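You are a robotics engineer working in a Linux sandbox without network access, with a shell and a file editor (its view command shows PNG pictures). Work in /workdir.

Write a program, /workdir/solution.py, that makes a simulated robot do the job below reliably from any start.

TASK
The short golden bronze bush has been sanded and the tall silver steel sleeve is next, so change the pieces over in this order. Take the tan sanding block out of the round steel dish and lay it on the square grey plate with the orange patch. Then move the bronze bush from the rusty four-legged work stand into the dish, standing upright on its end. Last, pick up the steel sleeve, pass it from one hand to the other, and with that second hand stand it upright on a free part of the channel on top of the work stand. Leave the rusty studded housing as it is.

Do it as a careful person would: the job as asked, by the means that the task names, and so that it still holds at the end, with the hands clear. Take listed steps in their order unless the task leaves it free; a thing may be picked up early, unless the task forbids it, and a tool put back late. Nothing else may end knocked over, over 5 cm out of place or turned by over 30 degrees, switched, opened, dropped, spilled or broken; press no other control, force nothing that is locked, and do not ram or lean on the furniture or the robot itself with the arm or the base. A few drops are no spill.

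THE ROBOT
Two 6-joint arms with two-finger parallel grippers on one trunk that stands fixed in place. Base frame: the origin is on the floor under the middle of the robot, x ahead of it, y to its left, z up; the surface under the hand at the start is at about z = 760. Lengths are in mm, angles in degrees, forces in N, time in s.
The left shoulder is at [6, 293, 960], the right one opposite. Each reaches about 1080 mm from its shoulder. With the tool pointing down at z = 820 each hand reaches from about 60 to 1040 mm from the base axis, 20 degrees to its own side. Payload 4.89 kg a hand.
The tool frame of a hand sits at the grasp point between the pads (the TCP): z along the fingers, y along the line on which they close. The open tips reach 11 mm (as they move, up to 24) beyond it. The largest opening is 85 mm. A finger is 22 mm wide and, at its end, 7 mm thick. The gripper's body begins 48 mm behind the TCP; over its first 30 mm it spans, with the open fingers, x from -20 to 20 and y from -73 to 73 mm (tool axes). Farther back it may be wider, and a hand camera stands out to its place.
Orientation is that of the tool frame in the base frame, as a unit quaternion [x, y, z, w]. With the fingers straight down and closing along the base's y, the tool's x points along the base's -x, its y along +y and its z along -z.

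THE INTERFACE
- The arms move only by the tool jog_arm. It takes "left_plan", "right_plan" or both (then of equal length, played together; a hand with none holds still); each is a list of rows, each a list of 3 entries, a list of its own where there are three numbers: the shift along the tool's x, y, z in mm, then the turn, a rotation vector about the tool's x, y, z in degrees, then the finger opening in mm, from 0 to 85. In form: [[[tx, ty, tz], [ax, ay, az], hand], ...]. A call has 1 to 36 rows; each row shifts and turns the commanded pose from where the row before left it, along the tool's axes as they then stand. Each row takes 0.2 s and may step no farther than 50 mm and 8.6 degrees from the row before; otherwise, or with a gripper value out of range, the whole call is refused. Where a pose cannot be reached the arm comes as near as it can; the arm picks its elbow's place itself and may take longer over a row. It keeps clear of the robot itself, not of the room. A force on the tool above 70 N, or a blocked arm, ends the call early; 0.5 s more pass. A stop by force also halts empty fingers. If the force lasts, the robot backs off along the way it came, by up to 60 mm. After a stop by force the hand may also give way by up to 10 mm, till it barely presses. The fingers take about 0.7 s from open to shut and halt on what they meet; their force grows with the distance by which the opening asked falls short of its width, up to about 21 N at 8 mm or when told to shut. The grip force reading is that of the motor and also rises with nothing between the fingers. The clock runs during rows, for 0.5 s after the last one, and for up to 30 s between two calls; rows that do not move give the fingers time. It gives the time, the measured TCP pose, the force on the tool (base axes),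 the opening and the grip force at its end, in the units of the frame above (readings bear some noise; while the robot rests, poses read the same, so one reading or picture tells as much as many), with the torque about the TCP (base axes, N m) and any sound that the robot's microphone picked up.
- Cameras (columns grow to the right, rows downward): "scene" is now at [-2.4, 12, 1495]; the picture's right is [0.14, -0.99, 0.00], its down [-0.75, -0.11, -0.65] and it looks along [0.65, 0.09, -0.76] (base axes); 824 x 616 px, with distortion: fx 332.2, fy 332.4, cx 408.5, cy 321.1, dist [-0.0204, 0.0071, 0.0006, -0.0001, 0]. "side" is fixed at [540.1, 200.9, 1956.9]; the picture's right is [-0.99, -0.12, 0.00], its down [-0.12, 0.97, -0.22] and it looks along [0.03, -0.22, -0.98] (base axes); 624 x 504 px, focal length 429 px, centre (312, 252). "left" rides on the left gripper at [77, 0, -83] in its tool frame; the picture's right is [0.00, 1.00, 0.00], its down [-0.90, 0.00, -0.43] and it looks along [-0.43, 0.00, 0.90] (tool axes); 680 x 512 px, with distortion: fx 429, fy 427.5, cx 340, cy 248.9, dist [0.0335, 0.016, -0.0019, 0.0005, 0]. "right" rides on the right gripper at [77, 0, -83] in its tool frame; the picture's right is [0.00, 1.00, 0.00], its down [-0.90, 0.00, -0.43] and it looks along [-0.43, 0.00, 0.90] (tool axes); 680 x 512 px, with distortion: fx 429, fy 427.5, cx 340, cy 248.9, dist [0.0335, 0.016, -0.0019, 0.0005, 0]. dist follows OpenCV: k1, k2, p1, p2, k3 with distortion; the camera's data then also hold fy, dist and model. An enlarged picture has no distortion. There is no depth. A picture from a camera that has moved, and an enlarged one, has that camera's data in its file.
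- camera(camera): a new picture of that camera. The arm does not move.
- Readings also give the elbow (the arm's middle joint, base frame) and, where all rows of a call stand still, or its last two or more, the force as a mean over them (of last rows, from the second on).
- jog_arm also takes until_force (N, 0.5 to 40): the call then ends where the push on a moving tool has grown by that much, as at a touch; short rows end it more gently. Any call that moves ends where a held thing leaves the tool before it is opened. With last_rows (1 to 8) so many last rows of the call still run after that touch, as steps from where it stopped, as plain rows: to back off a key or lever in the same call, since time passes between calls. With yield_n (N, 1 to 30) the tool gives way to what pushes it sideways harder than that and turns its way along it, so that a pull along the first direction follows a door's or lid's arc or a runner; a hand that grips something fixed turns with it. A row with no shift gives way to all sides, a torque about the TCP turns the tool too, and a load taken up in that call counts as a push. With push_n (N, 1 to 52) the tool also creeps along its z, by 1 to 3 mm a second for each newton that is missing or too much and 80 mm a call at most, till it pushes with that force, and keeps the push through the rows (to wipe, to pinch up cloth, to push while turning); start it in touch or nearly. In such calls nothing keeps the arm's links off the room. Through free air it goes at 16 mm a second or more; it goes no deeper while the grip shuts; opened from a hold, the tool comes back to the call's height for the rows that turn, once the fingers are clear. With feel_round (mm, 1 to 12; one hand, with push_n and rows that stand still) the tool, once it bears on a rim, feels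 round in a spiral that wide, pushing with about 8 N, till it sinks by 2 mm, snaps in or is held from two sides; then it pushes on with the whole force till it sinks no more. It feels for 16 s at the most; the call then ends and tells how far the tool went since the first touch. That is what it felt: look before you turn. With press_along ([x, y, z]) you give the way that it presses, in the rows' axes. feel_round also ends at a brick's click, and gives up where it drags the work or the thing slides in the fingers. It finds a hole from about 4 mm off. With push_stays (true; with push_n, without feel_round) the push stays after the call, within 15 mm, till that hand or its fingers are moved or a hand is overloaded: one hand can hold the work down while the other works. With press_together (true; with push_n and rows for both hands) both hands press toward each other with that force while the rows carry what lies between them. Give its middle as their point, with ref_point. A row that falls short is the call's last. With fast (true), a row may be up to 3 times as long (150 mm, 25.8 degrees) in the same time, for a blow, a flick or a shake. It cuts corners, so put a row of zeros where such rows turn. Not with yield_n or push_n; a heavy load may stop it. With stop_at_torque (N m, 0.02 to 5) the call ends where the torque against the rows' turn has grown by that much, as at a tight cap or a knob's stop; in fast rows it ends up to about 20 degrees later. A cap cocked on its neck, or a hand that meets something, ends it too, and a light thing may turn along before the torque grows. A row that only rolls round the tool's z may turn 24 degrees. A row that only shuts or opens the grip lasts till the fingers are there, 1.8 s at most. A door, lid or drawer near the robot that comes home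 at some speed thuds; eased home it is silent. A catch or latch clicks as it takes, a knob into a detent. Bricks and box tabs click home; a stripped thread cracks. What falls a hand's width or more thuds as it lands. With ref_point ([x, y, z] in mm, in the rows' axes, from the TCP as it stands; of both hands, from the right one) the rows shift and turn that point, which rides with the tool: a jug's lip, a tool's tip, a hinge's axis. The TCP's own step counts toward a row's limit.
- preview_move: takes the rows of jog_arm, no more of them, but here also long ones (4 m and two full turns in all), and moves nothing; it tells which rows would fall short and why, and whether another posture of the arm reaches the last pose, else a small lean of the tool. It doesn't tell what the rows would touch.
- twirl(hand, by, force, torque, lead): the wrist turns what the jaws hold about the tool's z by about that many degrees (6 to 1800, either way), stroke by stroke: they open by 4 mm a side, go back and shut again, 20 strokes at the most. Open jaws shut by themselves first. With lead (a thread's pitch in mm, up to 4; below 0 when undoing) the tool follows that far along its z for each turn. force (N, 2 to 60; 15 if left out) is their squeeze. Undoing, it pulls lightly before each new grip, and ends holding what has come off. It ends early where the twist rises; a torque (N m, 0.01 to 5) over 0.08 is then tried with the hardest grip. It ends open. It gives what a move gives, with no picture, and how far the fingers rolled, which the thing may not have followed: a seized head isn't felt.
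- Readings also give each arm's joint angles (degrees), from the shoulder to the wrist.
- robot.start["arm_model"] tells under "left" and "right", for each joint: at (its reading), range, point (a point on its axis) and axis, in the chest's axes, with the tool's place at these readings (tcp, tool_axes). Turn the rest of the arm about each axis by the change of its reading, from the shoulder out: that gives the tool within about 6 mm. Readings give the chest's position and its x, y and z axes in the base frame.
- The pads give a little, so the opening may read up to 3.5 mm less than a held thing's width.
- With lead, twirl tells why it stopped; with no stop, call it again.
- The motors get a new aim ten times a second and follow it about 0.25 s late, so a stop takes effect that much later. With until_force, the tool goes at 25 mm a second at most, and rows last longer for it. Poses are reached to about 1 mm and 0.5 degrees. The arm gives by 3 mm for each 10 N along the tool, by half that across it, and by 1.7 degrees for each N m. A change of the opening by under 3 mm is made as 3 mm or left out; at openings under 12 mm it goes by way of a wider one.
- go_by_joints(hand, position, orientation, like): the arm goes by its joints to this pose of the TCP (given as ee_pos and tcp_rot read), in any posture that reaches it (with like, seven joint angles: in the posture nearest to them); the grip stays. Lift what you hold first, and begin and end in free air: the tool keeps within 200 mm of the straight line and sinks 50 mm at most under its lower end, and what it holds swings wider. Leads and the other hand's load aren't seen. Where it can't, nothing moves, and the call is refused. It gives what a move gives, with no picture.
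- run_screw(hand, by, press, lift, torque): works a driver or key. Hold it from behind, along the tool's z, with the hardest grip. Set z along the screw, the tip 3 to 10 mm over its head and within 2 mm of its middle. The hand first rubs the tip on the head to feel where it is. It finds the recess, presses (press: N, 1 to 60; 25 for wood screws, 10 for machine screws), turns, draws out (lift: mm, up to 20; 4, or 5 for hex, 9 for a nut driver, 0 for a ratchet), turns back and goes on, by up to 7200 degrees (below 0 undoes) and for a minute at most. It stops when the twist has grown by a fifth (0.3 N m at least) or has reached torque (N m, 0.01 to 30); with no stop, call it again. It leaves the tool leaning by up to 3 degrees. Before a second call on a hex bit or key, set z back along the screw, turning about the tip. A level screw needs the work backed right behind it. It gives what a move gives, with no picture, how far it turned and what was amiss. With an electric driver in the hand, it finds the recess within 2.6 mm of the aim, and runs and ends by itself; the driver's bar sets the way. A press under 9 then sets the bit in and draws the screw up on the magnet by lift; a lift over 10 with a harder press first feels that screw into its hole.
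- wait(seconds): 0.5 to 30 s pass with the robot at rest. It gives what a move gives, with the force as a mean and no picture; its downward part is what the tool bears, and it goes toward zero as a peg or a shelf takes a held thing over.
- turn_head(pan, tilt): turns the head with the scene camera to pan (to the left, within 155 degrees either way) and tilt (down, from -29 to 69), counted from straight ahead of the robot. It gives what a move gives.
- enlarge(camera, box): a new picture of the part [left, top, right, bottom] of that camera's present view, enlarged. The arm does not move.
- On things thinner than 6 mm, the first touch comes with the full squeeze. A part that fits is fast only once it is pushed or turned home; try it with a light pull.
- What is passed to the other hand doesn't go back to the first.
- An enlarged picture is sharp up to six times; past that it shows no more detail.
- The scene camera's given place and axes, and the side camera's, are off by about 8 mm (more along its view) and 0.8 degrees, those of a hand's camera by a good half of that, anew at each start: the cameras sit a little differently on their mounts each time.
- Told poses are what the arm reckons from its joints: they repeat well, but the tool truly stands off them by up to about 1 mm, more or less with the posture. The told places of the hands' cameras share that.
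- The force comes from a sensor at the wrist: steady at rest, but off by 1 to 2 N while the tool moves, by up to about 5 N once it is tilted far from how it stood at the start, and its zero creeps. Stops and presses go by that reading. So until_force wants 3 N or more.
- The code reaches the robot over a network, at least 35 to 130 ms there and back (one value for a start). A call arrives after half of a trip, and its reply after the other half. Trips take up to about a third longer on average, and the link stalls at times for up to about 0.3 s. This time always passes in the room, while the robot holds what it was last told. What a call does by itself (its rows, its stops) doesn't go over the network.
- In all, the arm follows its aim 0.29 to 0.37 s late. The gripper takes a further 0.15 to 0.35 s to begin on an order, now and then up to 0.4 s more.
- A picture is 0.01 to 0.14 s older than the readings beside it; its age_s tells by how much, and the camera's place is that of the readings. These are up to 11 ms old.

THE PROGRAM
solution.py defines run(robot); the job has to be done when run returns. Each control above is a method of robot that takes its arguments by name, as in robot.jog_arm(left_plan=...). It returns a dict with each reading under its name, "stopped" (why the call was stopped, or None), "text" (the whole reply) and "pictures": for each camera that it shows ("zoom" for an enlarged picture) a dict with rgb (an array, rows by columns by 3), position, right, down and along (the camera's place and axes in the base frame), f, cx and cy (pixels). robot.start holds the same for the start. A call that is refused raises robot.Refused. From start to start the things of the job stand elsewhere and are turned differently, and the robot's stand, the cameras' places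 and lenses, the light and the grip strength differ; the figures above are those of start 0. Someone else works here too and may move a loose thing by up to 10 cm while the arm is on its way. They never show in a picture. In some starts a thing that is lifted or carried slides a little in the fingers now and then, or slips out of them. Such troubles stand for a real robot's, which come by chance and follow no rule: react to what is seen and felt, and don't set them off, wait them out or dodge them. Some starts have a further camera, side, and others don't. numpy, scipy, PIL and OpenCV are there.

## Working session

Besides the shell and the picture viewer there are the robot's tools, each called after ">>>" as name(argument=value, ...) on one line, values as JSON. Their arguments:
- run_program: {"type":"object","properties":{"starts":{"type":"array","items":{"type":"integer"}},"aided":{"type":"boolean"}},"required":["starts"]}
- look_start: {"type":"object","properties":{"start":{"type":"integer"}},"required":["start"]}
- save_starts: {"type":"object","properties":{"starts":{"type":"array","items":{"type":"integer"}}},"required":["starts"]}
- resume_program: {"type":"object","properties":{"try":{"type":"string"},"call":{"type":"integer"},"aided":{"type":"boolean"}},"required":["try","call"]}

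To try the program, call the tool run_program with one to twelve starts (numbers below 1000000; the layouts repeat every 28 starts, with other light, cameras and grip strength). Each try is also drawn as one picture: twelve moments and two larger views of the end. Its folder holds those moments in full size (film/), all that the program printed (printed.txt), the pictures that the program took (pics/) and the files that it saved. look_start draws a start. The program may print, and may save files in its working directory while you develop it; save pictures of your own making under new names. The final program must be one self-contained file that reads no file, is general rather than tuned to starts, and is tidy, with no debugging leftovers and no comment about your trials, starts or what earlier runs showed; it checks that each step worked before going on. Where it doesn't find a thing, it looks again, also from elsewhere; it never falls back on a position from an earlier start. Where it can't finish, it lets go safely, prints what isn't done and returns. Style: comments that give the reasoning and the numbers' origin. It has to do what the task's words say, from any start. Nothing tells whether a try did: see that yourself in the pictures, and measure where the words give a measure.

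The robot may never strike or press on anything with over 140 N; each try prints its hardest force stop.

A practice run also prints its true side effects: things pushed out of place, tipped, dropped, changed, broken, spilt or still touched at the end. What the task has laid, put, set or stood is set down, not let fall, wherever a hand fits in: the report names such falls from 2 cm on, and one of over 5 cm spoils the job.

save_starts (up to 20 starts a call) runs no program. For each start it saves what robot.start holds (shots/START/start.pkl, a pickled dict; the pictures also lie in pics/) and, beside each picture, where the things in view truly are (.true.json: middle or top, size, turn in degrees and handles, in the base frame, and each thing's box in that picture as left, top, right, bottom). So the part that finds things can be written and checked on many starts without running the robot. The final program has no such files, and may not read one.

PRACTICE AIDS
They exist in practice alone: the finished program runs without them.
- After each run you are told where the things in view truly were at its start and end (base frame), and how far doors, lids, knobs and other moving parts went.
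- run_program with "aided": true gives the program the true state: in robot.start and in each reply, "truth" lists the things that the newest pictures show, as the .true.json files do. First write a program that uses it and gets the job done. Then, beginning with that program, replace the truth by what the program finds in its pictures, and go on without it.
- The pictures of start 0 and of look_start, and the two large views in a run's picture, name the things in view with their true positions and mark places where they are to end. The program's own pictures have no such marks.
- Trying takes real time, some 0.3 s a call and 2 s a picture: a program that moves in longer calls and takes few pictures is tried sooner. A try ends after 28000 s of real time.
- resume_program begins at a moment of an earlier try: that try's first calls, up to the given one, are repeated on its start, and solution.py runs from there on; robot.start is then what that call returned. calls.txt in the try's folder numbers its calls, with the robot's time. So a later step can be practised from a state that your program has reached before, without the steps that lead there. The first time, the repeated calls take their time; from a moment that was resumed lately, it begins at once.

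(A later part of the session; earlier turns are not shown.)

```bash
cd /workdir && sed -n 228,316p src/f_job.py; cat ed.py build.sh; cat e5.py; ls
```

```text
            self.locate(BLOCK, views)
        self.room.map_clutter()
        self.locate(BUSH, self.survey_stand())
        self.surveyed = True

    def survey_stand(self):
        """The gaps in the channel are a finger wide, so it is measured from close by."""
        for count in (2, 4):
            stand = self.things[STAND]
            views = self.close_views(stand.placed(np.array([0, 20, 40.0])), count) + [self.head_view(stand.centre, 200)]
            stand = self.things[STAND] = fit(views, stand, spins=[UP])
            seeds = [Thing(HOUSING, stand.placed(np.array([k * HOUSING_OFF, 0, HOUSING_TOP])),
                           stand.axes @ turned(0, k * HOUSING_LEAN)) for k in (-1, 1)]
            along = stand.axes[:, 1]
            housing = fit(views, search(views, seeds, np.outer(range(-CHANNEL_END, CHANNEL_END, 3), along), 3)[0], [along])
            if stand.score > SURE and housing.score > FAIR:
                self.things[HOUSING] = housing
                return views
        raise Stuck("the channel and the housing can't be made out")

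    def take_stock(self):
        """With both hands out of the way, checks every loose thing and finds what has gone."""
        views = self.bench_views()
        for shape in (STAND, DISH, PLATE, BLOCK, BUSH, SLEEVE):
            thing = self.things[shape]
            seen = self.tracked(views, thing) or self.tracked([self.head_view(thing.centre, shape.bound + 70)], thing)
            if not seen or np.linalg.norm(seen.centre - thing.centre) > 9:  # less may be the head's own error
                self.relocate(shape, views)

    # Moving

    def travel(self, arm, goal):
        own = gripper_balls(arm.width(), arm.width())
        if arm.follow(self.room.route(arm, arm.pose(), goal, own)):
            raise Setback(f"the {arm.name} arm met something on its way")

    def carry(self, arm, goal, cruise):
        """Takes a load along. While the sleeve is low, it may slide down to the bench and still be
        between the pads. So there the hand goes slowly and stops when the weight comes off it,
        rather than drag the sleeve over."""
        arm.go(raised(arm.pose(), 18), 5)  # takes up the weight first
        shape, own = arm.load.shape, np.vstack([gripper_balls(arm.width(), arm.width()), arm.load.balls()])
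        route = self.room.route(arm, arm.pose(), goal, own, arm.load, cruise)
        low = BENCH + 90 + arm.pose()[2] - arm.held().foot() if shape is SLEEVE else 0
        for guarded, poses in itertools.groupby(route, lambda pose: pose[2] < low):
            if arm.follow(list(poses), **({"until_force": 6} if guarded else {})):
                self.check_load(arm)
                held = arm.held()
                if held.lean() < 10 and held.foot() < BENCH + 8:  # it stands up to a lean of 13
                    self.release(arm, Place(None, np.r_[held.centre[:2], BENCH], 0))
                raise Setback(f"the {shape.name} slid in the fingers or touched something")

    def park(self, arm):
        goal = np.array(PARKED[arm.name], float)
        if np.abs(arm.pose() - goal).max() > 5:
            self.travel(arm, goal)
        if arm.opening != WIDEST:
            arm.fingers(WIDEST)

    def make_way(self, but=None):
        """Parks the empty hands, first the one that is farther out."""
        for arm in sorted(self.arms, key=lambda arm: arm.side * arm.pose()[1]):
            if arm is not but and not arm.load:
                self.park(arm)

    def grasp(self, grip):
        """Comes to a thing in short guarded stages, sees after each that it is still there, and
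        closes on it. No stage is long enough to push the sleeve over, should it have been moved."""
        arm, shape = grip.arm, grip.load.shape
        self.travel(arm, backed(grip.pose, RUN_UP))
        if arm.opening != grip.opening:
            arm.fingers(grip.opening)
        pose = grip.pose
        try:
            for stage in (RUN_UP, 80, 52, 26, 0):
                if stage < RUN_UP and arm.go(backed(pose, stage), 5, until_force=6):
                    raise Setback(f"the {arm.name} hand touched something on its way to the {shape.name}")
                # From closer than 50 mm a thing overfills the picture, which then only tells
                # whether it is midway between the fingers. What the other hand holds can't be far.
                thing, loose = self.things[shape], not any(other.load for other in self.arms)
                seen = self.tracked([self.hand_view(arm)], thing, 100 if loose and stage > 50 else 8)
                play = 2 + (grip.opening - grip.width) / 4
                if not seen or stage < 50 and abs((seen.centre - thing.centre) @ tool_axes(pose)[:, 1]) > play:
                    self.missed.setdefault(shape, []).append(thing.centre)
                    raise Setback(f"the {shape.name} isn't where it was")
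                if any(other.emptied() for other in self.arms):
                    raise Setback(f"the {shape.name} slipped before it was handed over")
                if stage > 50:
                    self.things[shape], spin = seen, seen.axes @ thing.axes.T
A,B,C,D,E_,F=['/workdir/src/'+x for x in('a_head.py','b_view.py','c_shapes.py','d_arm.py','e_room.py','f_job.py')]
def sub(f,a,b):
    s=open(f).read(); assert s.count(a)==1,(f,a,s.count(a)); open(f,'w').write(s.replace(a,b))
def between(f,a,b,new):
    s=open(f).read(); assert s.count(a)==1,(a,s.count(a)); i=s.index(a); j=s.index(b,i); open(f,'w').write(s[:i]+new+s[j:])
#!/bin/sh
cd /workdir; cat src/*.py > solution.py
[ "$1" = final ] || cat dbg.py $1 >> solution.py
python -m pyflakes solution.py 2>/dev/null; python -c "import ast;ast.parse(open('solution.py').read())"
from rp import *
def t_(t): return f"{t.centre} lean{t.lean():.0f} s{t.score:.2f}"
def job(run,things):
    room,arms,setp=mkroom(run,things,{})
    j=Job.__new__(Job); j.room=room; j.things=room.things; j.missed={}; return j
for run,dx,dy,plate,shape,times in (('020_start20',-50,50,(466,-277,774,47),BLOCK,[121.6]),('020_start21',0,100,(517,-249,774,84),BLOCK,[155.1]),('020_start24',0,0,(444,-402,774,-2),BLOCK,[164.3]),('020_start19',0,0,(462,-341,774,83),SLEEVE,[367.4])):
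    j=job(run,[(STAND,(951+dx,40+dy,965),15),(DISH,(580+dx,dy,774),0),(PLATE,plate[:3],plate[3])])
    R,m=rviews(run)
    for t in times:
        V=at(R,t,'scene')[:2]
        print(run,[t_(h) for h in j.guesses(V,shape)[:4]])
aid1_body.py
ba.py
build.sh
dbg.py
e1.py
e2.py
e3.py
e4.py
e5.py
ed.py
ev.sh
ex_head.py
geo.py
inj.py
inj_move.py
inj_now.py
kin.py
lg.sh
mkinj.sh
mm.py
mont.py
mounts.pkl
o.png
o2.png
pics
plan0.py
rp.py
runs
rv.py
shots
solution.py
src
src_v1
src_v2
src_v3
src_v4
start0
t1.py
t2.py
t3.py
t4.py
t_cal.py
t_col.py
t_common.py
t_find.py
t_st.py
t_stand.py
t_stand2.py
tab.py
x25.npy
```

```bash
cd /workdir && cat src/d_arm.py src/e_room.py
```

```text
# -------------------------------------------------------------------------------------- arms

CAMERA_AT, CAMERA_AIM = np.array([77.0, 0, -83]), np.array([-0.43, 0, 0.90])  # in the tool's axes


def tool_axes(poses):
    heading, tilt = np.radians(poses[..., 3]), np.radians(poses[..., 4])
    z = np.stack([np.sin(tilt) * np.cos(heading), np.sin(tilt) * np.sin(heading), -np.cos(tilt)], -1)
    y = np.stack([-np.sin(heading), np.cos(heading), 0 * heading], -1)
    return np.stack([np.cross(y, z), y, z], -1)


def pose_of(position, axes):
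    heading = bearing(axes[:, 1]) - 90
    tilt = np.degrees(np.arctan2(axes[:, 2] @ turned(heading)[:, 0], -axes[2, 2]))
    return np.r_[position, heading, tilt]


def poses_at(point, inside, headings, tilts):
    """Poses of all headings and tilts that have the point at `inside` in the tool's axes."""
    poses = np.array([(*point, heading, tilt) for heading in headings for tilt in tilts], float)
    poses[:, :3] -= tool_axes(poses) @ inside
    return poses


def backed(poses, distance):
    return np.concatenate([poses[..., :3] - distance * tool_axes(poses)[..., 2], poses[..., 3:]], -1)


def raised(poses, height):
    return poses + (0, 0, height, 0, 0)


def gripper_balls(opening, closed):
    """Balls that fill the gripper, with the fingers as long as they get at the opening `closed`."""
    h = opening / 2
    tip = np.sqrt(57.15 ** 2 - (closed / 2 - 4.7) ** 2) - 31.9  # they swing on 57 mm links: 11 to 25 mm
    balls = [(0, 0, -68, 20), (0, 0, -105, 38), (0, 0, -135, 40), (0, 0, -165, 42), (0, 0, -200, 44),
             (77, 0, -90, 26), (48, 0, -112, 16)]  # the body and the camera
    for side in (-1, 1):
        balls += [(x, side * (h + 3.5), tip - back, 4) for x in (-7, 0, 7) for back in (4, 12, 21, 31)]
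        balls += [(0, side * (h + 8), tip - back, 8) for back in (20, 32)]
        balls += [(0, side * y, z, 13) for y, z in ((h + 11, tip - 44), (h + 20, tip - 54),
                                                    (h / 2 + 40, tip / 2 - 70), (60, -87))]
        balls += [(x, side * y, z, 10) for x in (-10, 10)
                  for y, z in ((h / 2 + 12, -58), (12, -60), (35, -80))]
    return np.array(balls, float)


class Arm:
    """One arm: its model, its moves and what it holds (`load`, a Thing in the tool's axes)."""

    def __init__(self, robot, readings, name):
        self.robot, self.readings, self.name = robot, readings, name
        self.side = 1 if name == "left" else -1
        self.base = np.array([60.0, 420 * self.side, 960])  # as the links below: from arm_model
        self.opening, self.load, self.load_width = WIDEST, None, 0.0

    def frame(self):
        return (np.array(self.readings[self.name + "_ee_pos"], float),
                Rotation.from_quat(self.readings[self.name + "_tcp_rot"]).as_matrix())

    def pose(self):
        return self.unwound(pose_of(*self.frame()))

    def width(self):
        return float(np.clip(self.readings[self.name + "_gripper_width"], 0, WIDEST))

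    def emptied(self):
        """Whether the fingers, which keep squeezing, have gone on past the load's width."""
        return bool(self.load) and self.width() < self.load_width - 3

    def held(self):
        position, axes = self.frame()
        return Thing(self.load.shape, position + axes @ self.load.centre, axes @ self.load.axes)

    def hold(self, thing):
        position, axes = self.frame()
        self.load = Thing(thing.shape, (thing.centre - position) @ axes, axes.T @ thing.axes)

    def joints(self, poses):
        """The arm's bearing, its joints from the wrist to the shoulder, and the slack: about how
        many mm the tool is from the end of the reach, a joint's stop or a locked wrist."""
        axes = tool_axes(poses)
        wrist = poses[..., :3] - 242 * axes[..., 2]
        out = wrist - self.base
        angle = np.radians(bearing(out)) + self.side * np.arcsin(
            133.3 / np.maximum(np.hypot(out[..., 0], out[..., 1]), 134))
        across = np.stack([-np.sin(angle), np.cos(angle), 0 * angle], -1)
        link = unit(np.cross(axes[..., 2], across))
        knuckle = wrist - 99.7 * link
        end = knuckle + 133.3 * self.side * across
        span = np.linalg.norm(end - self.base, axis=-1, keepdims=True)
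        way = (end - self.base) / span
        forward = np.clip((span ** 2 + 425 ** 2 - 392.2 ** 2) / (2 * span), -425, 425)
        elbow = self.base + forward * way + np.sqrt(425 ** 2 - forward ** 2) * np.cross(way, across)
        sideways = np.degrees(np.arcsin(np.clip((axes[..., 2] * across).sum(-1), -1, 1)))
        roll = np.degrees(np.arccos(np.clip(-(link * axes[..., 0]).sum(-1), -1, 1)))
        slack = np.min([805 - span[..., 0], span[..., 0] - 250, 3 * (70 - np.abs(sideways)),
                        3 * (168 - roll), wrist[..., 0] - 170], axis=0)
        inward = -138 * self.side * across
        return np.degrees(angle), (wrist, knuckle, end, elbow, elbow + inward, self.base + inward), slack

    def unwound(self, pose):
        """The heading counted so that turning to it doesn't pass the wrist's stop."""
        ahead = self.joints(pose)[0]
        return np.r_[pose[:3], ahead + wrapped(pose[3] - ahead), pose[4]]

    def balls(self, poses, own, whole=False):
        """At each pose, the balls `own` (in the tool's axes) and those of the wrist and forearm,
        or of the whole arm."""
        joints = self.joints(poses)[1]
        links = [(2, 50), (3, 50), (8 if whole else 4, 45)] + [(3, 62), (8, 58)] * whole  # balls, radius
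        limb = [(joints[k] + (joints[k + 1] - joints[k]) * i / n, r)
                for k, (n, r) in enumerate(links) for i in range(n)]
        hand = poses[..., None, :3] + own[:, :3] @ np.swapaxes(tool_axes(poses), -1, -2)
        centres = np.concatenate([hand, np.stack([centre for centre, _ in limb], -2)], -2)
        radii = np.broadcast_to(np.r_[own[:, 3], [r for _, r in limb]], centres.shape[:-1])
        return np.concatenate([centres, radii[..., None]], -1)

    def body(self):
        return self.balls(self.pose(), gripper_balls(self.width(), self.width()), whole=True)

    def jog(self, rows, **options):
        """Plays rows, 36 to a call. Returns whether a touch ended them; a lost load is a Setback."""
        for first in range(0, len(rows), 36):
            reply = self.robot.jog_arm(**{self.name + "_plan": rows[first:first + 36]}, **options)
            self.readings.update(reply)
            why = reply["stopped"] or ""
            if "left the tool" in why or self.emptied():
                raise Setback("what was held has slipped out of the fingers")
            if why:
                return True
        return False

    def follow(self, poses, **options):
        """Goes through the poses, a row each. Returns whether a touch ended the move."""
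        position, axes = self.frame()
        rows = []
        for pose in poses:
            shift, turn = pose[:3] - position, Rotation.from_matrix(axes.T @ tool_axes(pose))
            # A row may step by 50 mm and 8.6 degrees at most.
            parts = int(max(np.linalg.norm(shift) / 48, np.degrees(turn.magnitude()) / 8.3)) + 1
            part = Rotation.from_rotvec(turn.as_rotvec() / parts)
            for _ in range(parts):
                rows.append([(shift / parts @ axes).tolist(), part.as_rotvec(degrees=True).tolist(),
                             self.opening])
                axes = axes @ part.as_matrix()
            position = pose[:3]
        if self.jog(rows, **options):
            return True
        reached, turned_to = self.frame()
        if np.linalg.norm(reached - position) > 8 or np.abs(turned_to - axes).max() > 0.08:
            raise Setback(f"the {self.name} hand fell short of its aim")
        return False

    def go(self, pose, step, **options):
        """A straight move in rows of `step` mm; a degree counts as 4 mm, as it does at the wrist."""
        start = self.pose()
        way = self.unwound(pose) - start
        rows = int(max(np.linalg.norm(way[:3]), 4 * np.abs(way[3:]).max()) / step) + 1
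        return self.follow(start + np.outer(np.arange(1, rows + 1) / rows, way), **options)

    def fingers(self, opening):
        self.opening = float(opening)
        self.jog([[[0, 0, 0], [0, 0, 0], self.opening]] * 2)


# ---------------------------------------------------------------------------------- planning

BARRED = 1e4       # the cost of what can't be done
RUN_UP = 110       # a hand comes to a thing, and leaves it, along its fingers by this much
ALL_WAYS, BOTH_WAYS = np.arange(-180, 180, 10), np.array([0, 180])

# `load` is the thing in the tool's axes once the hand has risen by `hoist`; `width` is what the
# fingers close on.
Grip = namedtuple("Grip", "cost arm pose opening width load hoist")
# Where a thing is to go: what bears it (None for the bench), how high its foot comes in, and
# whether it is to stand (lean 0) or to lie (90).
Place = namedtuple("Place", "support spot hover lean", defaults=[0])


def crowding(gaps):
    """The cost of the gaps to the obstacles (last axis). The model is good to about 2 mm, so the
    cost is steep under 10 mm, with a long tail that keeps the hands off things where they can be."""
    gaps = np.maximum(gaps, -5)
    return (100 * np.exp(-gaps / 5) + 4 * np.exp(-gaps / 30)).sum(-1) + BARRED * (gaps.min(-1) < 1)


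def strain(arm, poses):
    """The cost of an awkward posture, and of a forearm that swings out past the surveyed bench."""
    _, joints, slack = arm.joints(poses)
    return (30 * np.exp(-np.maximum(slack, 0) / 25) + BARRED * (slack < 0)
            + 0.15 * np.maximum(np.abs(joints[2][..., 1]) - 480, 0))


def tilt_for(load, lean=0):
    """The tilt at which the hand holds its load at that lean; None for a tube held by its ends."""
    x, y, z = load.axes[:, 2]
    return None if abs(y) > 0.7 else wrapped(2 * (np.degrees(np.arctan2(x, z)) + lean)) / 2


def holds(thing, height):
    """The ways to take a thing: a point of it, that point in the tool's axes, the hand's headings,
    the width to close on, and a surcharge. A standing tube is taken `height` above its middle."""
    shape, centre = thing.shape, thing.centre
    if shape is BLOCK:  # across its width, with the tips 6 or 13 mm short of its underside
        axis = thing.axes[:, 0]
        return [(centre + off * axis, (0, 0, depth), bearing(axis) + BOTH_WAYS, 62, 0.6 * abs(off) + shallow)
                for off in (0, -18, 18, -36, 36) for depth, shallow in ((10, 0), (17, 25))]
    axis = thing.axes[:, 2] * np.copysign(1, thing.axes[2, 2])
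    width, along = 2 * shape.radius, bearing(axis) + BOTH_WAYS
    if thing.lean() < UPRIGHT:
        ways = [(centre + height * axis, (0, 0, 8), ALL_WAYS, width, 0)]
        if shape is BUSH:  # by its wall, a finger in the bore, where there is no room round it
            ways += [(centre + (shape.end - 8) * axis, (0, side * (shape.radius + shape.bore) / 2, 16),
                      ALL_WAYS, shape.radius - shape.bore, 25) for side in (-1, 1)]
        return ways
    ways = [(centre, (0, 0, 11), along, width, 0)]  # held by its middle, it doesn't swing
    if shape is SLEEVE:  # held near an end, it swings between the pads until it hangs
        ways += [(centre + off * axis, (0, 0, 11), along, width, 60 - 0.5 * abs(off))
                 for off in (58, 40, -58, -40)[:4 if thing.lean() > 80 else 2]]
    else:
        ways += [(centre + off * axis, (0, 0, 13), along, width, 20) for off in (-12, 12)]
        if thing.lean() > 70:  # by its ends, only to bring it into the open
            ways += [(centre + 6 * UP, (0, 0, 8), along + 90, 2 * shape.end, 0)]
    return ways


def as_held(thing, point, pose):
    """How a thing taken at that point will sit in the hand, and how far the hand must rise first."""
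    axes, centre, axis, hoist = tool_axes(pose), thing.centre, thing.axes[:, 2], 0
    if thing.shape is SLEEVE and thing.lean() >= UPRIGHT and (point != centre).any():
        off = (point - centre) @ axis
        centre, axis = point - abs(off) * UP, np.sign(off) * UP
        hoist = thing.centre[2] + 10 - (centre[2] - SLEEVE.end)  # clear of whatever it lay on
    x, y, z = axis @ axes
    # The flat pads square it up.
    squared = turned(0, 0, -90 * np.sign(y)) if abs(y) > 0.7 else turned(0, np.degrees(np.arctan2(x, z)))
    return Thing(thing.shape, (centre - pose[:3]) @ axes, squared), hoist


def cheapest_profile(track, levels, prices):
    """The level for each pose of a track, from the first pose's height to the last one's, and the
    total of the prices (by pose and level, for each mm) along the way."""
    low, high = np.sort(np.indices((len(levels),) * 2), axis=0)
    total, origins = np.where(levels == track[0, 2], 0, np.inf), []
    for k in range(1, len(track)):
        summed = np.r_[0, np.cumsum(prices[k - 1] + prices[k]) / 2]
        onward = np.linalg.norm((track[k] - track[k - 1]) * (1, 1, 0, 2, 2))
        stride = np.hypot(onward, levels[high] - levels[low])
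        through = total[:, None] + stride * (summed[high + 1] - summed[low]) / (high + 1 - low)
        origins.append(through.argmin(0))
        total = through.min(0)
    chosen = [int(np.argmax(levels == track[-1, 2]))]
    for origin in origins[::-1]:
        chosen.insert(0, origin[chosen[0]])
    return chosen, total[chosen[-1]]


class Room:
    """What is known of the bench, and the choice of grips and routes in it."""

    CELL = 5.0  # the grid of the maps

    def __init__(self, arms):
        self.arms = arms
        self.things = {}  # by shape, all but what a hand holds
        self.failed = []  # the poses at which a try has gone wrong
        self.heights = self.fence = self.clutter = self.bare = None

    def map_bench(self, views):
        """Maps the heights, and the distance from the wall and the gate on the right. Both begin
        where the bench ends, so the arms keep 30 mm inside a fence round the bench that was seen.
        The fence also takes in the robot, and the open room ahead and to the left."""
        self.heights = height_map(views, self.CELL / 2)[::2, ::2].T
        parts, _ = ndimage.label(ndimage.binary_opening(self.heights <= 10))
        bench = np.argwhere(parts == np.bincount(parts[parts > 0]).argmax())
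        posts = (np.array([(-300, -680), (-300, 900), (1300, 900), (1300, 0)]) - AREA[:2]) / self.CELL
        hull = cv2.convexHull(np.vstack([bench, posts])[:, ::-1].astype(np.int32))
        inside = cv2.fillConvexPoly(np.zeros(parts.shape, np.uint8), hull, 1)
        self.fence = ndimage.distance_transform_edt(inside, sampling=self.CELL) - 30

    def map_clutter(self):
        """Maps the distance from all else that is on the bench, and from its edges."""
        cells = np.argwhere(np.ones(self.heights.shape)) * self.CELL + AREA[:2]
        known = np.any([thing.distance(np.insert(cells, 2, thing.centre[2] - 10, axis=1)) < 30
                        for thing in self.things.values()], axis=0).reshape(self.heights.shape)
        # The opening drops stray matches, and the closing fills in what has no texture.
        tops = ndimage.grey_opening(np.where(known, 0, np.nan_to_num(self.heights)), 3)
        tops = ndimage.grey_closing(tops, 5)
        filled = (np.arange(0, 300, self.CELL) <= tops[..., None]) & (tops[..., None] > 10)
        filled[0, 0, 0] = True  # a distance needs something to count from
        self.clutter = ndimage.distance_transform_edt(~filled, sampling=self.CELL).astype(np.float32)
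        bench = ndimage.binary_closing((self.heights <= 10) | known, iterations=3)
        bare = ndimage.binary_fill_holes(bench) & (tops <= 10)
        self.bare = ndimage.distance_transform_edt(bare, sampling=self.CELL)

    def lookup(self, grid, points):
        cells = np.rint((points - (*AREA[:2], BENCH))[..., :grid.ndim] / self.CELL).astype(int)
        return grid[tuple(np.moveaxis(np.clip(cells, 0, np.array(grid.shape) - 1), -1, 0))]

    def gaps(self, balls, arm=None, without=()):
        """The gap between each set of balls and each obstacle: the bench, the fence, the clutter,
        the things but those `without`, and the arm other than `arm`."""
        points, radii = balls[..., :3].reshape(-1, 3), balls[..., 3]
        distances = [points[:, 2] - BENCH + 4]  # heights are surer than the rest
        distances += [self.lookup(grid, points) for grid in (self.fence, self.clutter) if grid is not None]
        distances += [thing.distance(points) for thing in self.things.values() if thing.shape not in without]
        for other in self.arms:
            if arm and other is not arm:
                body = other.body()
                near = ((points > body[:, :3].min(0) - 150) & (points < body[:, :3].max(0) + 150)).all(1)
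                distances.append(np.full(len(points), 150.0))
                distances[-1][near] = (cdist(points[near], body[:, :3]) - body[:, 3]).min(1)
        return np.stack([(d.reshape(radii.shape) - radii).min(-1) for d in distances], -1)

    def cost(self, arm, poses, own, lift=0, without=(), alone=False):
        """The cost of coming to each pose along the fingers and, with `lift`, from above."""
        ways = [backed(poses, k * RUN_UP) for k in (0, 0.1, 0.25, 0.5, 1)]
        ways += [raised(poses, k * lift) for k in (0.3, 1) if lift]
        cost = strain(arm, np.array(ways)).max(0)
        able = cost < BARRED
        if able.any():
            gaps = self.gaps(arm.balls(np.array(ways)[:, able], own), None if alone else arm, without)
            cost[able] += crowding(gaps.min(0))
        for pose in self.failed:  # what has failed once is tried another way, if there is one
            cost += 60 * np.exp(-((wrapped(poses - pose) / (30, 30, 30, 15, 15)) ** 2).sum(-1))
        return cost

    def grips(self, arm, thing, height, tilt):
        """All grips of a thing, the best first. `tilt` is the hand's best once the thing is upright."""
        grips = []
        for point, inside, headings, width, surcharge in holds(thing, height):
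            poses = poses_at(point, np.array(inside, float), headings, range(-75, 76, 5))
            rooms = (17,) if width < 10 else (14, 26, 45)  # a wall leaves only its bore for a finger
            for opening in {min(width + room, WIDEST) for room in rooms}:
                costs = self.cost(arm, poses, gripper_balls(opening, width), lift=40)
                for pose, cost in zip(poses[costs < BARRED], costs[costs < BARRED]):
                    load, hoist = as_held(thing, point, pose)
                    final = np.r_[pose[:4], pose[4] if tilt_for(load) is None else tilt_for(load)]
                    cost += surcharge + 0.3 * abs(final[4] - tilt)
                    cost += 150 * (tool_axes(final)[2] @ load.axes[:, 2] < -0.7)  # the other end up
                    cost += 0.03 * abs(arm.unwound(pose)[3] - arm.joints(pose)[0])
                    grips.append(Grip(cost, arm, pose, opening, width, load, hoist))
        return sorted(grips, key=lambda grip: grip.cost)

    def poses_for(self, grip, place, headings):
        """Poses that put the load's foot on the place's spot."""
        tilt = tilt_for(grip.load, place.lean)
        tilt = grip.pose[4] if tilt is None else tilt
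        axes = tool_axes(np.r_[place.spot, 0, tilt]) @ grip.load.axes
        return poses_at(Thing(grip.load.shape, place.spot, axes).resting(place.spot).centre,
                        grip.load.centre, headings, [tilt])

    def setting(self, grip, place, headings=ALL_WAYS):
        """The cost and the pose of the best way to set a load down there and let it go."""
        poses = self.poses_for(grip, place, headings)
        costs = self.cost(grip.arm, poses, gripper_balls(grip.opening, grip.width), lift=place.hover,
                          without=[grip.load.shape], alone=True)
        taken_at = grip.arm.unwound(grip.pose)[3]
        costs += 0.03 * np.abs([grip.arm.unwound(pose)[3] - taken_at for pose in poses])
        costs += BARRED * (tilt_for(grip.load) is None and not place.lean)
        return costs.min(), poses[costs.argmin()]

    def open_spots(self, shape):
        """Spots on the bench within the reach of both hands, and the risk of each: what falls
        there may roll to an edge or against another thing, or a try has failed there before."""
        spots = square(300, 40) * (0.6, 1.1, 0) + (590, 60, BENCH)
        room = np.min([self.lookup(self.bare, spots)]
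                      + [thing.distance(spots + 10 * UP) for other, thing in self.things.items()
                         if other is not shape], axis=0)
        spots, room = spots[room > 45], room[room > 45]
        return spots, 100 * np.exp(-room / 60) + sum(
            30 * np.exp(-np.linalg.norm(spots[:, :2] - pose[:2], axis=1) / 60) for pose in self.failed)

    def spare_place(self, thing):
        spots, risks = self.open_spots(thing.shape)
        if not len(spots):
            raise Stuck("no part of the bench is free")
        costs = risks + 0.05 * np.linalg.norm(spots - thing.centre, axis=1)
        return Place(None, spots[costs.argmin()], 25)

    def meeting(self, grip, taker, tilt, drop, goal):
        """The giver's pose for the best hand-over on the way to the goal. The taker comes at `tilt`
        from 150 degrees round, `drop` lower: that leaves 15 mm between the hands."""
        giver, own = grip.arm, gripper_balls(WIDEST, grip.width)
        spots, risks = self.open_spots(SLEEVE)
        costs = risks + 0.06 * cdist(spots, [grip.pose[:3], goal]).sum(1)
        best = BARRED, None
        for k in np.argsort(costs)[:40]:
            gives = self.poses_for(grip, Place(None, spots[k] + 35 * UP, 0), range(-180, 180, 15))
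            takes = raised(gives, -drop) + (0, 0, 0, 150 * giver.side, 0)
            takes[:, 4] = tilt
            total = costs[k] + sum(self.cost(arm, poses, own, without=[SLEEVE], alone=True)
                                   for arm, poses in ((giver, gives), (taker, takes)))
            total += 0.1 * np.abs(wrapped(gives[:, 3] + 75 * giver.side))  # each from its own side
            if total.min() < best[0]:
                best = total.min(), gives[total.argmin()]
        if best[1] is None:
            raise Stuck("there is no room for the hands to meet")
        return best[1]

    def prices(self, arm, grid, gap, load, cruise):
        """What each mm of a route costs at these poses.

        An empty hand goes high, over anything that may have been moved. A load goes with its foot
        at `cruise` wherever it can, so that it has little way to fall, and round things rather
        than over them.
        """
        prices = 1.0 + 300 * (gap < -4) + 300 * (arm.joints(grid)[2] < -6)
        if not load:
            return prices + (np.maximum(60 - gap, 0) / 12) ** 2 + np.maximum(1020 - grid[..., 2], 0) / 50
        balls = load.balls()
        foot = grid[..., 2] + (tool_axes(grid[:, :1])[..., 2, :] @ balls[:, :3].T - balls[:, 3]).min(-1)
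        wanted = 30 if load.shape is SLEEVE else 18  # the sleeve's foot swings with any tilt
        return (prices + (np.maximum(wanted - gap, 0) * 6 / wanted) ** 2
                + np.maximum((foot - cruise) / 40, (cruise - foot) / 4)
                + np.maximum(80 - self.lookup(self.bare, grid[..., :3]), 0) / 25)

    def route(self, arm, start, goal, own, load=None, cruise=0.0):
        """Poses, a row apart, from start to goal: the cheapest of five bends in plan, each with
        its best profile in height."""
        start, goal = arm.unwound(start), arm.unwound(goal)
        way, ends, without = goal - start, (start[2], goal[2]), [load.shape] if load else []
        levels = np.arange(BENCH + 10, 1320, 12.0)
        levels = np.unique(np.r_[levels[np.abs(levels[:, None] - ends).min(1) > 3], ends])
        count = int(max(np.linalg.norm(way[:2]), 3 * np.abs(way[3:]).max()) / 22) + 4
        share = np.r_[0, np.linspace(0, 1, count), 1]  # the ends twice, to rise and sink on the spot
        best = np.inf, None
        for bend in (0, -70, 70, -150, 150):
            track = start + np.outer(share, way)
            track[:, :3] += np.outer(bend * np.sin(np.pi * share), turned(bearing(way))[:, 1])
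            track[[0, -1], 2] = ends
            grid = np.repeat(track[:, None], len(levels), axis=1)
            grid[..., 2] = levels
            gap = self.gaps(arm.balls(grid, own), arm, without).min(-1)
            chosen, total = cheapest_profile(track, levels, self.prices(arm, grid, gap, load, cruise))
            path = np.arange(len(track)), chosen
            if total < best[0]:
                best = total, grid[path]
            if bend == 0 and not load and (gap[path] > 40).all():
                break  # nothing is in the way
        return self.paced(arm, best[1], own, without, 28 if load else 45)

    def paced(self, arm, corners, own, without, longest):
        """Cuts a path into rows. The arm lags and so rounds corners by about a third of a row;
        therefore no row is longer than the gap where it is."""
        strides = np.linalg.norm(np.diff(corners, axis=0) * (1, 1, 1, 5, 5), axis=1)
        marks = np.r_[0, np.cumsum(strides + 1e-6)]
        fine = np.linspace(0, marks[-1], int(marks[-1] / 4) + 2)
        path = np.column_stack([np.interp(fine, marks, column) for column in corners.T])
        gap = self.gaps(arm.balls(path, own), arm, without).min(-1)
        if gap.min() < min(gap[0], 0) - 4:
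            raise Setback(f"there is no clear way for the {arm.name} hand")
        rows = np.cumsum((fine[1] - fine[0]) / np.clip(ndimage.minimum_filter1d(gap, 5), 5, longest))
        ticks = np.linspace(rows[0], rows[-1], int(rows[-1] - rows[0]) + 2)[1:]
        return np.column_stack([np.interp(ticks, rows, column) for column in path.T])
```

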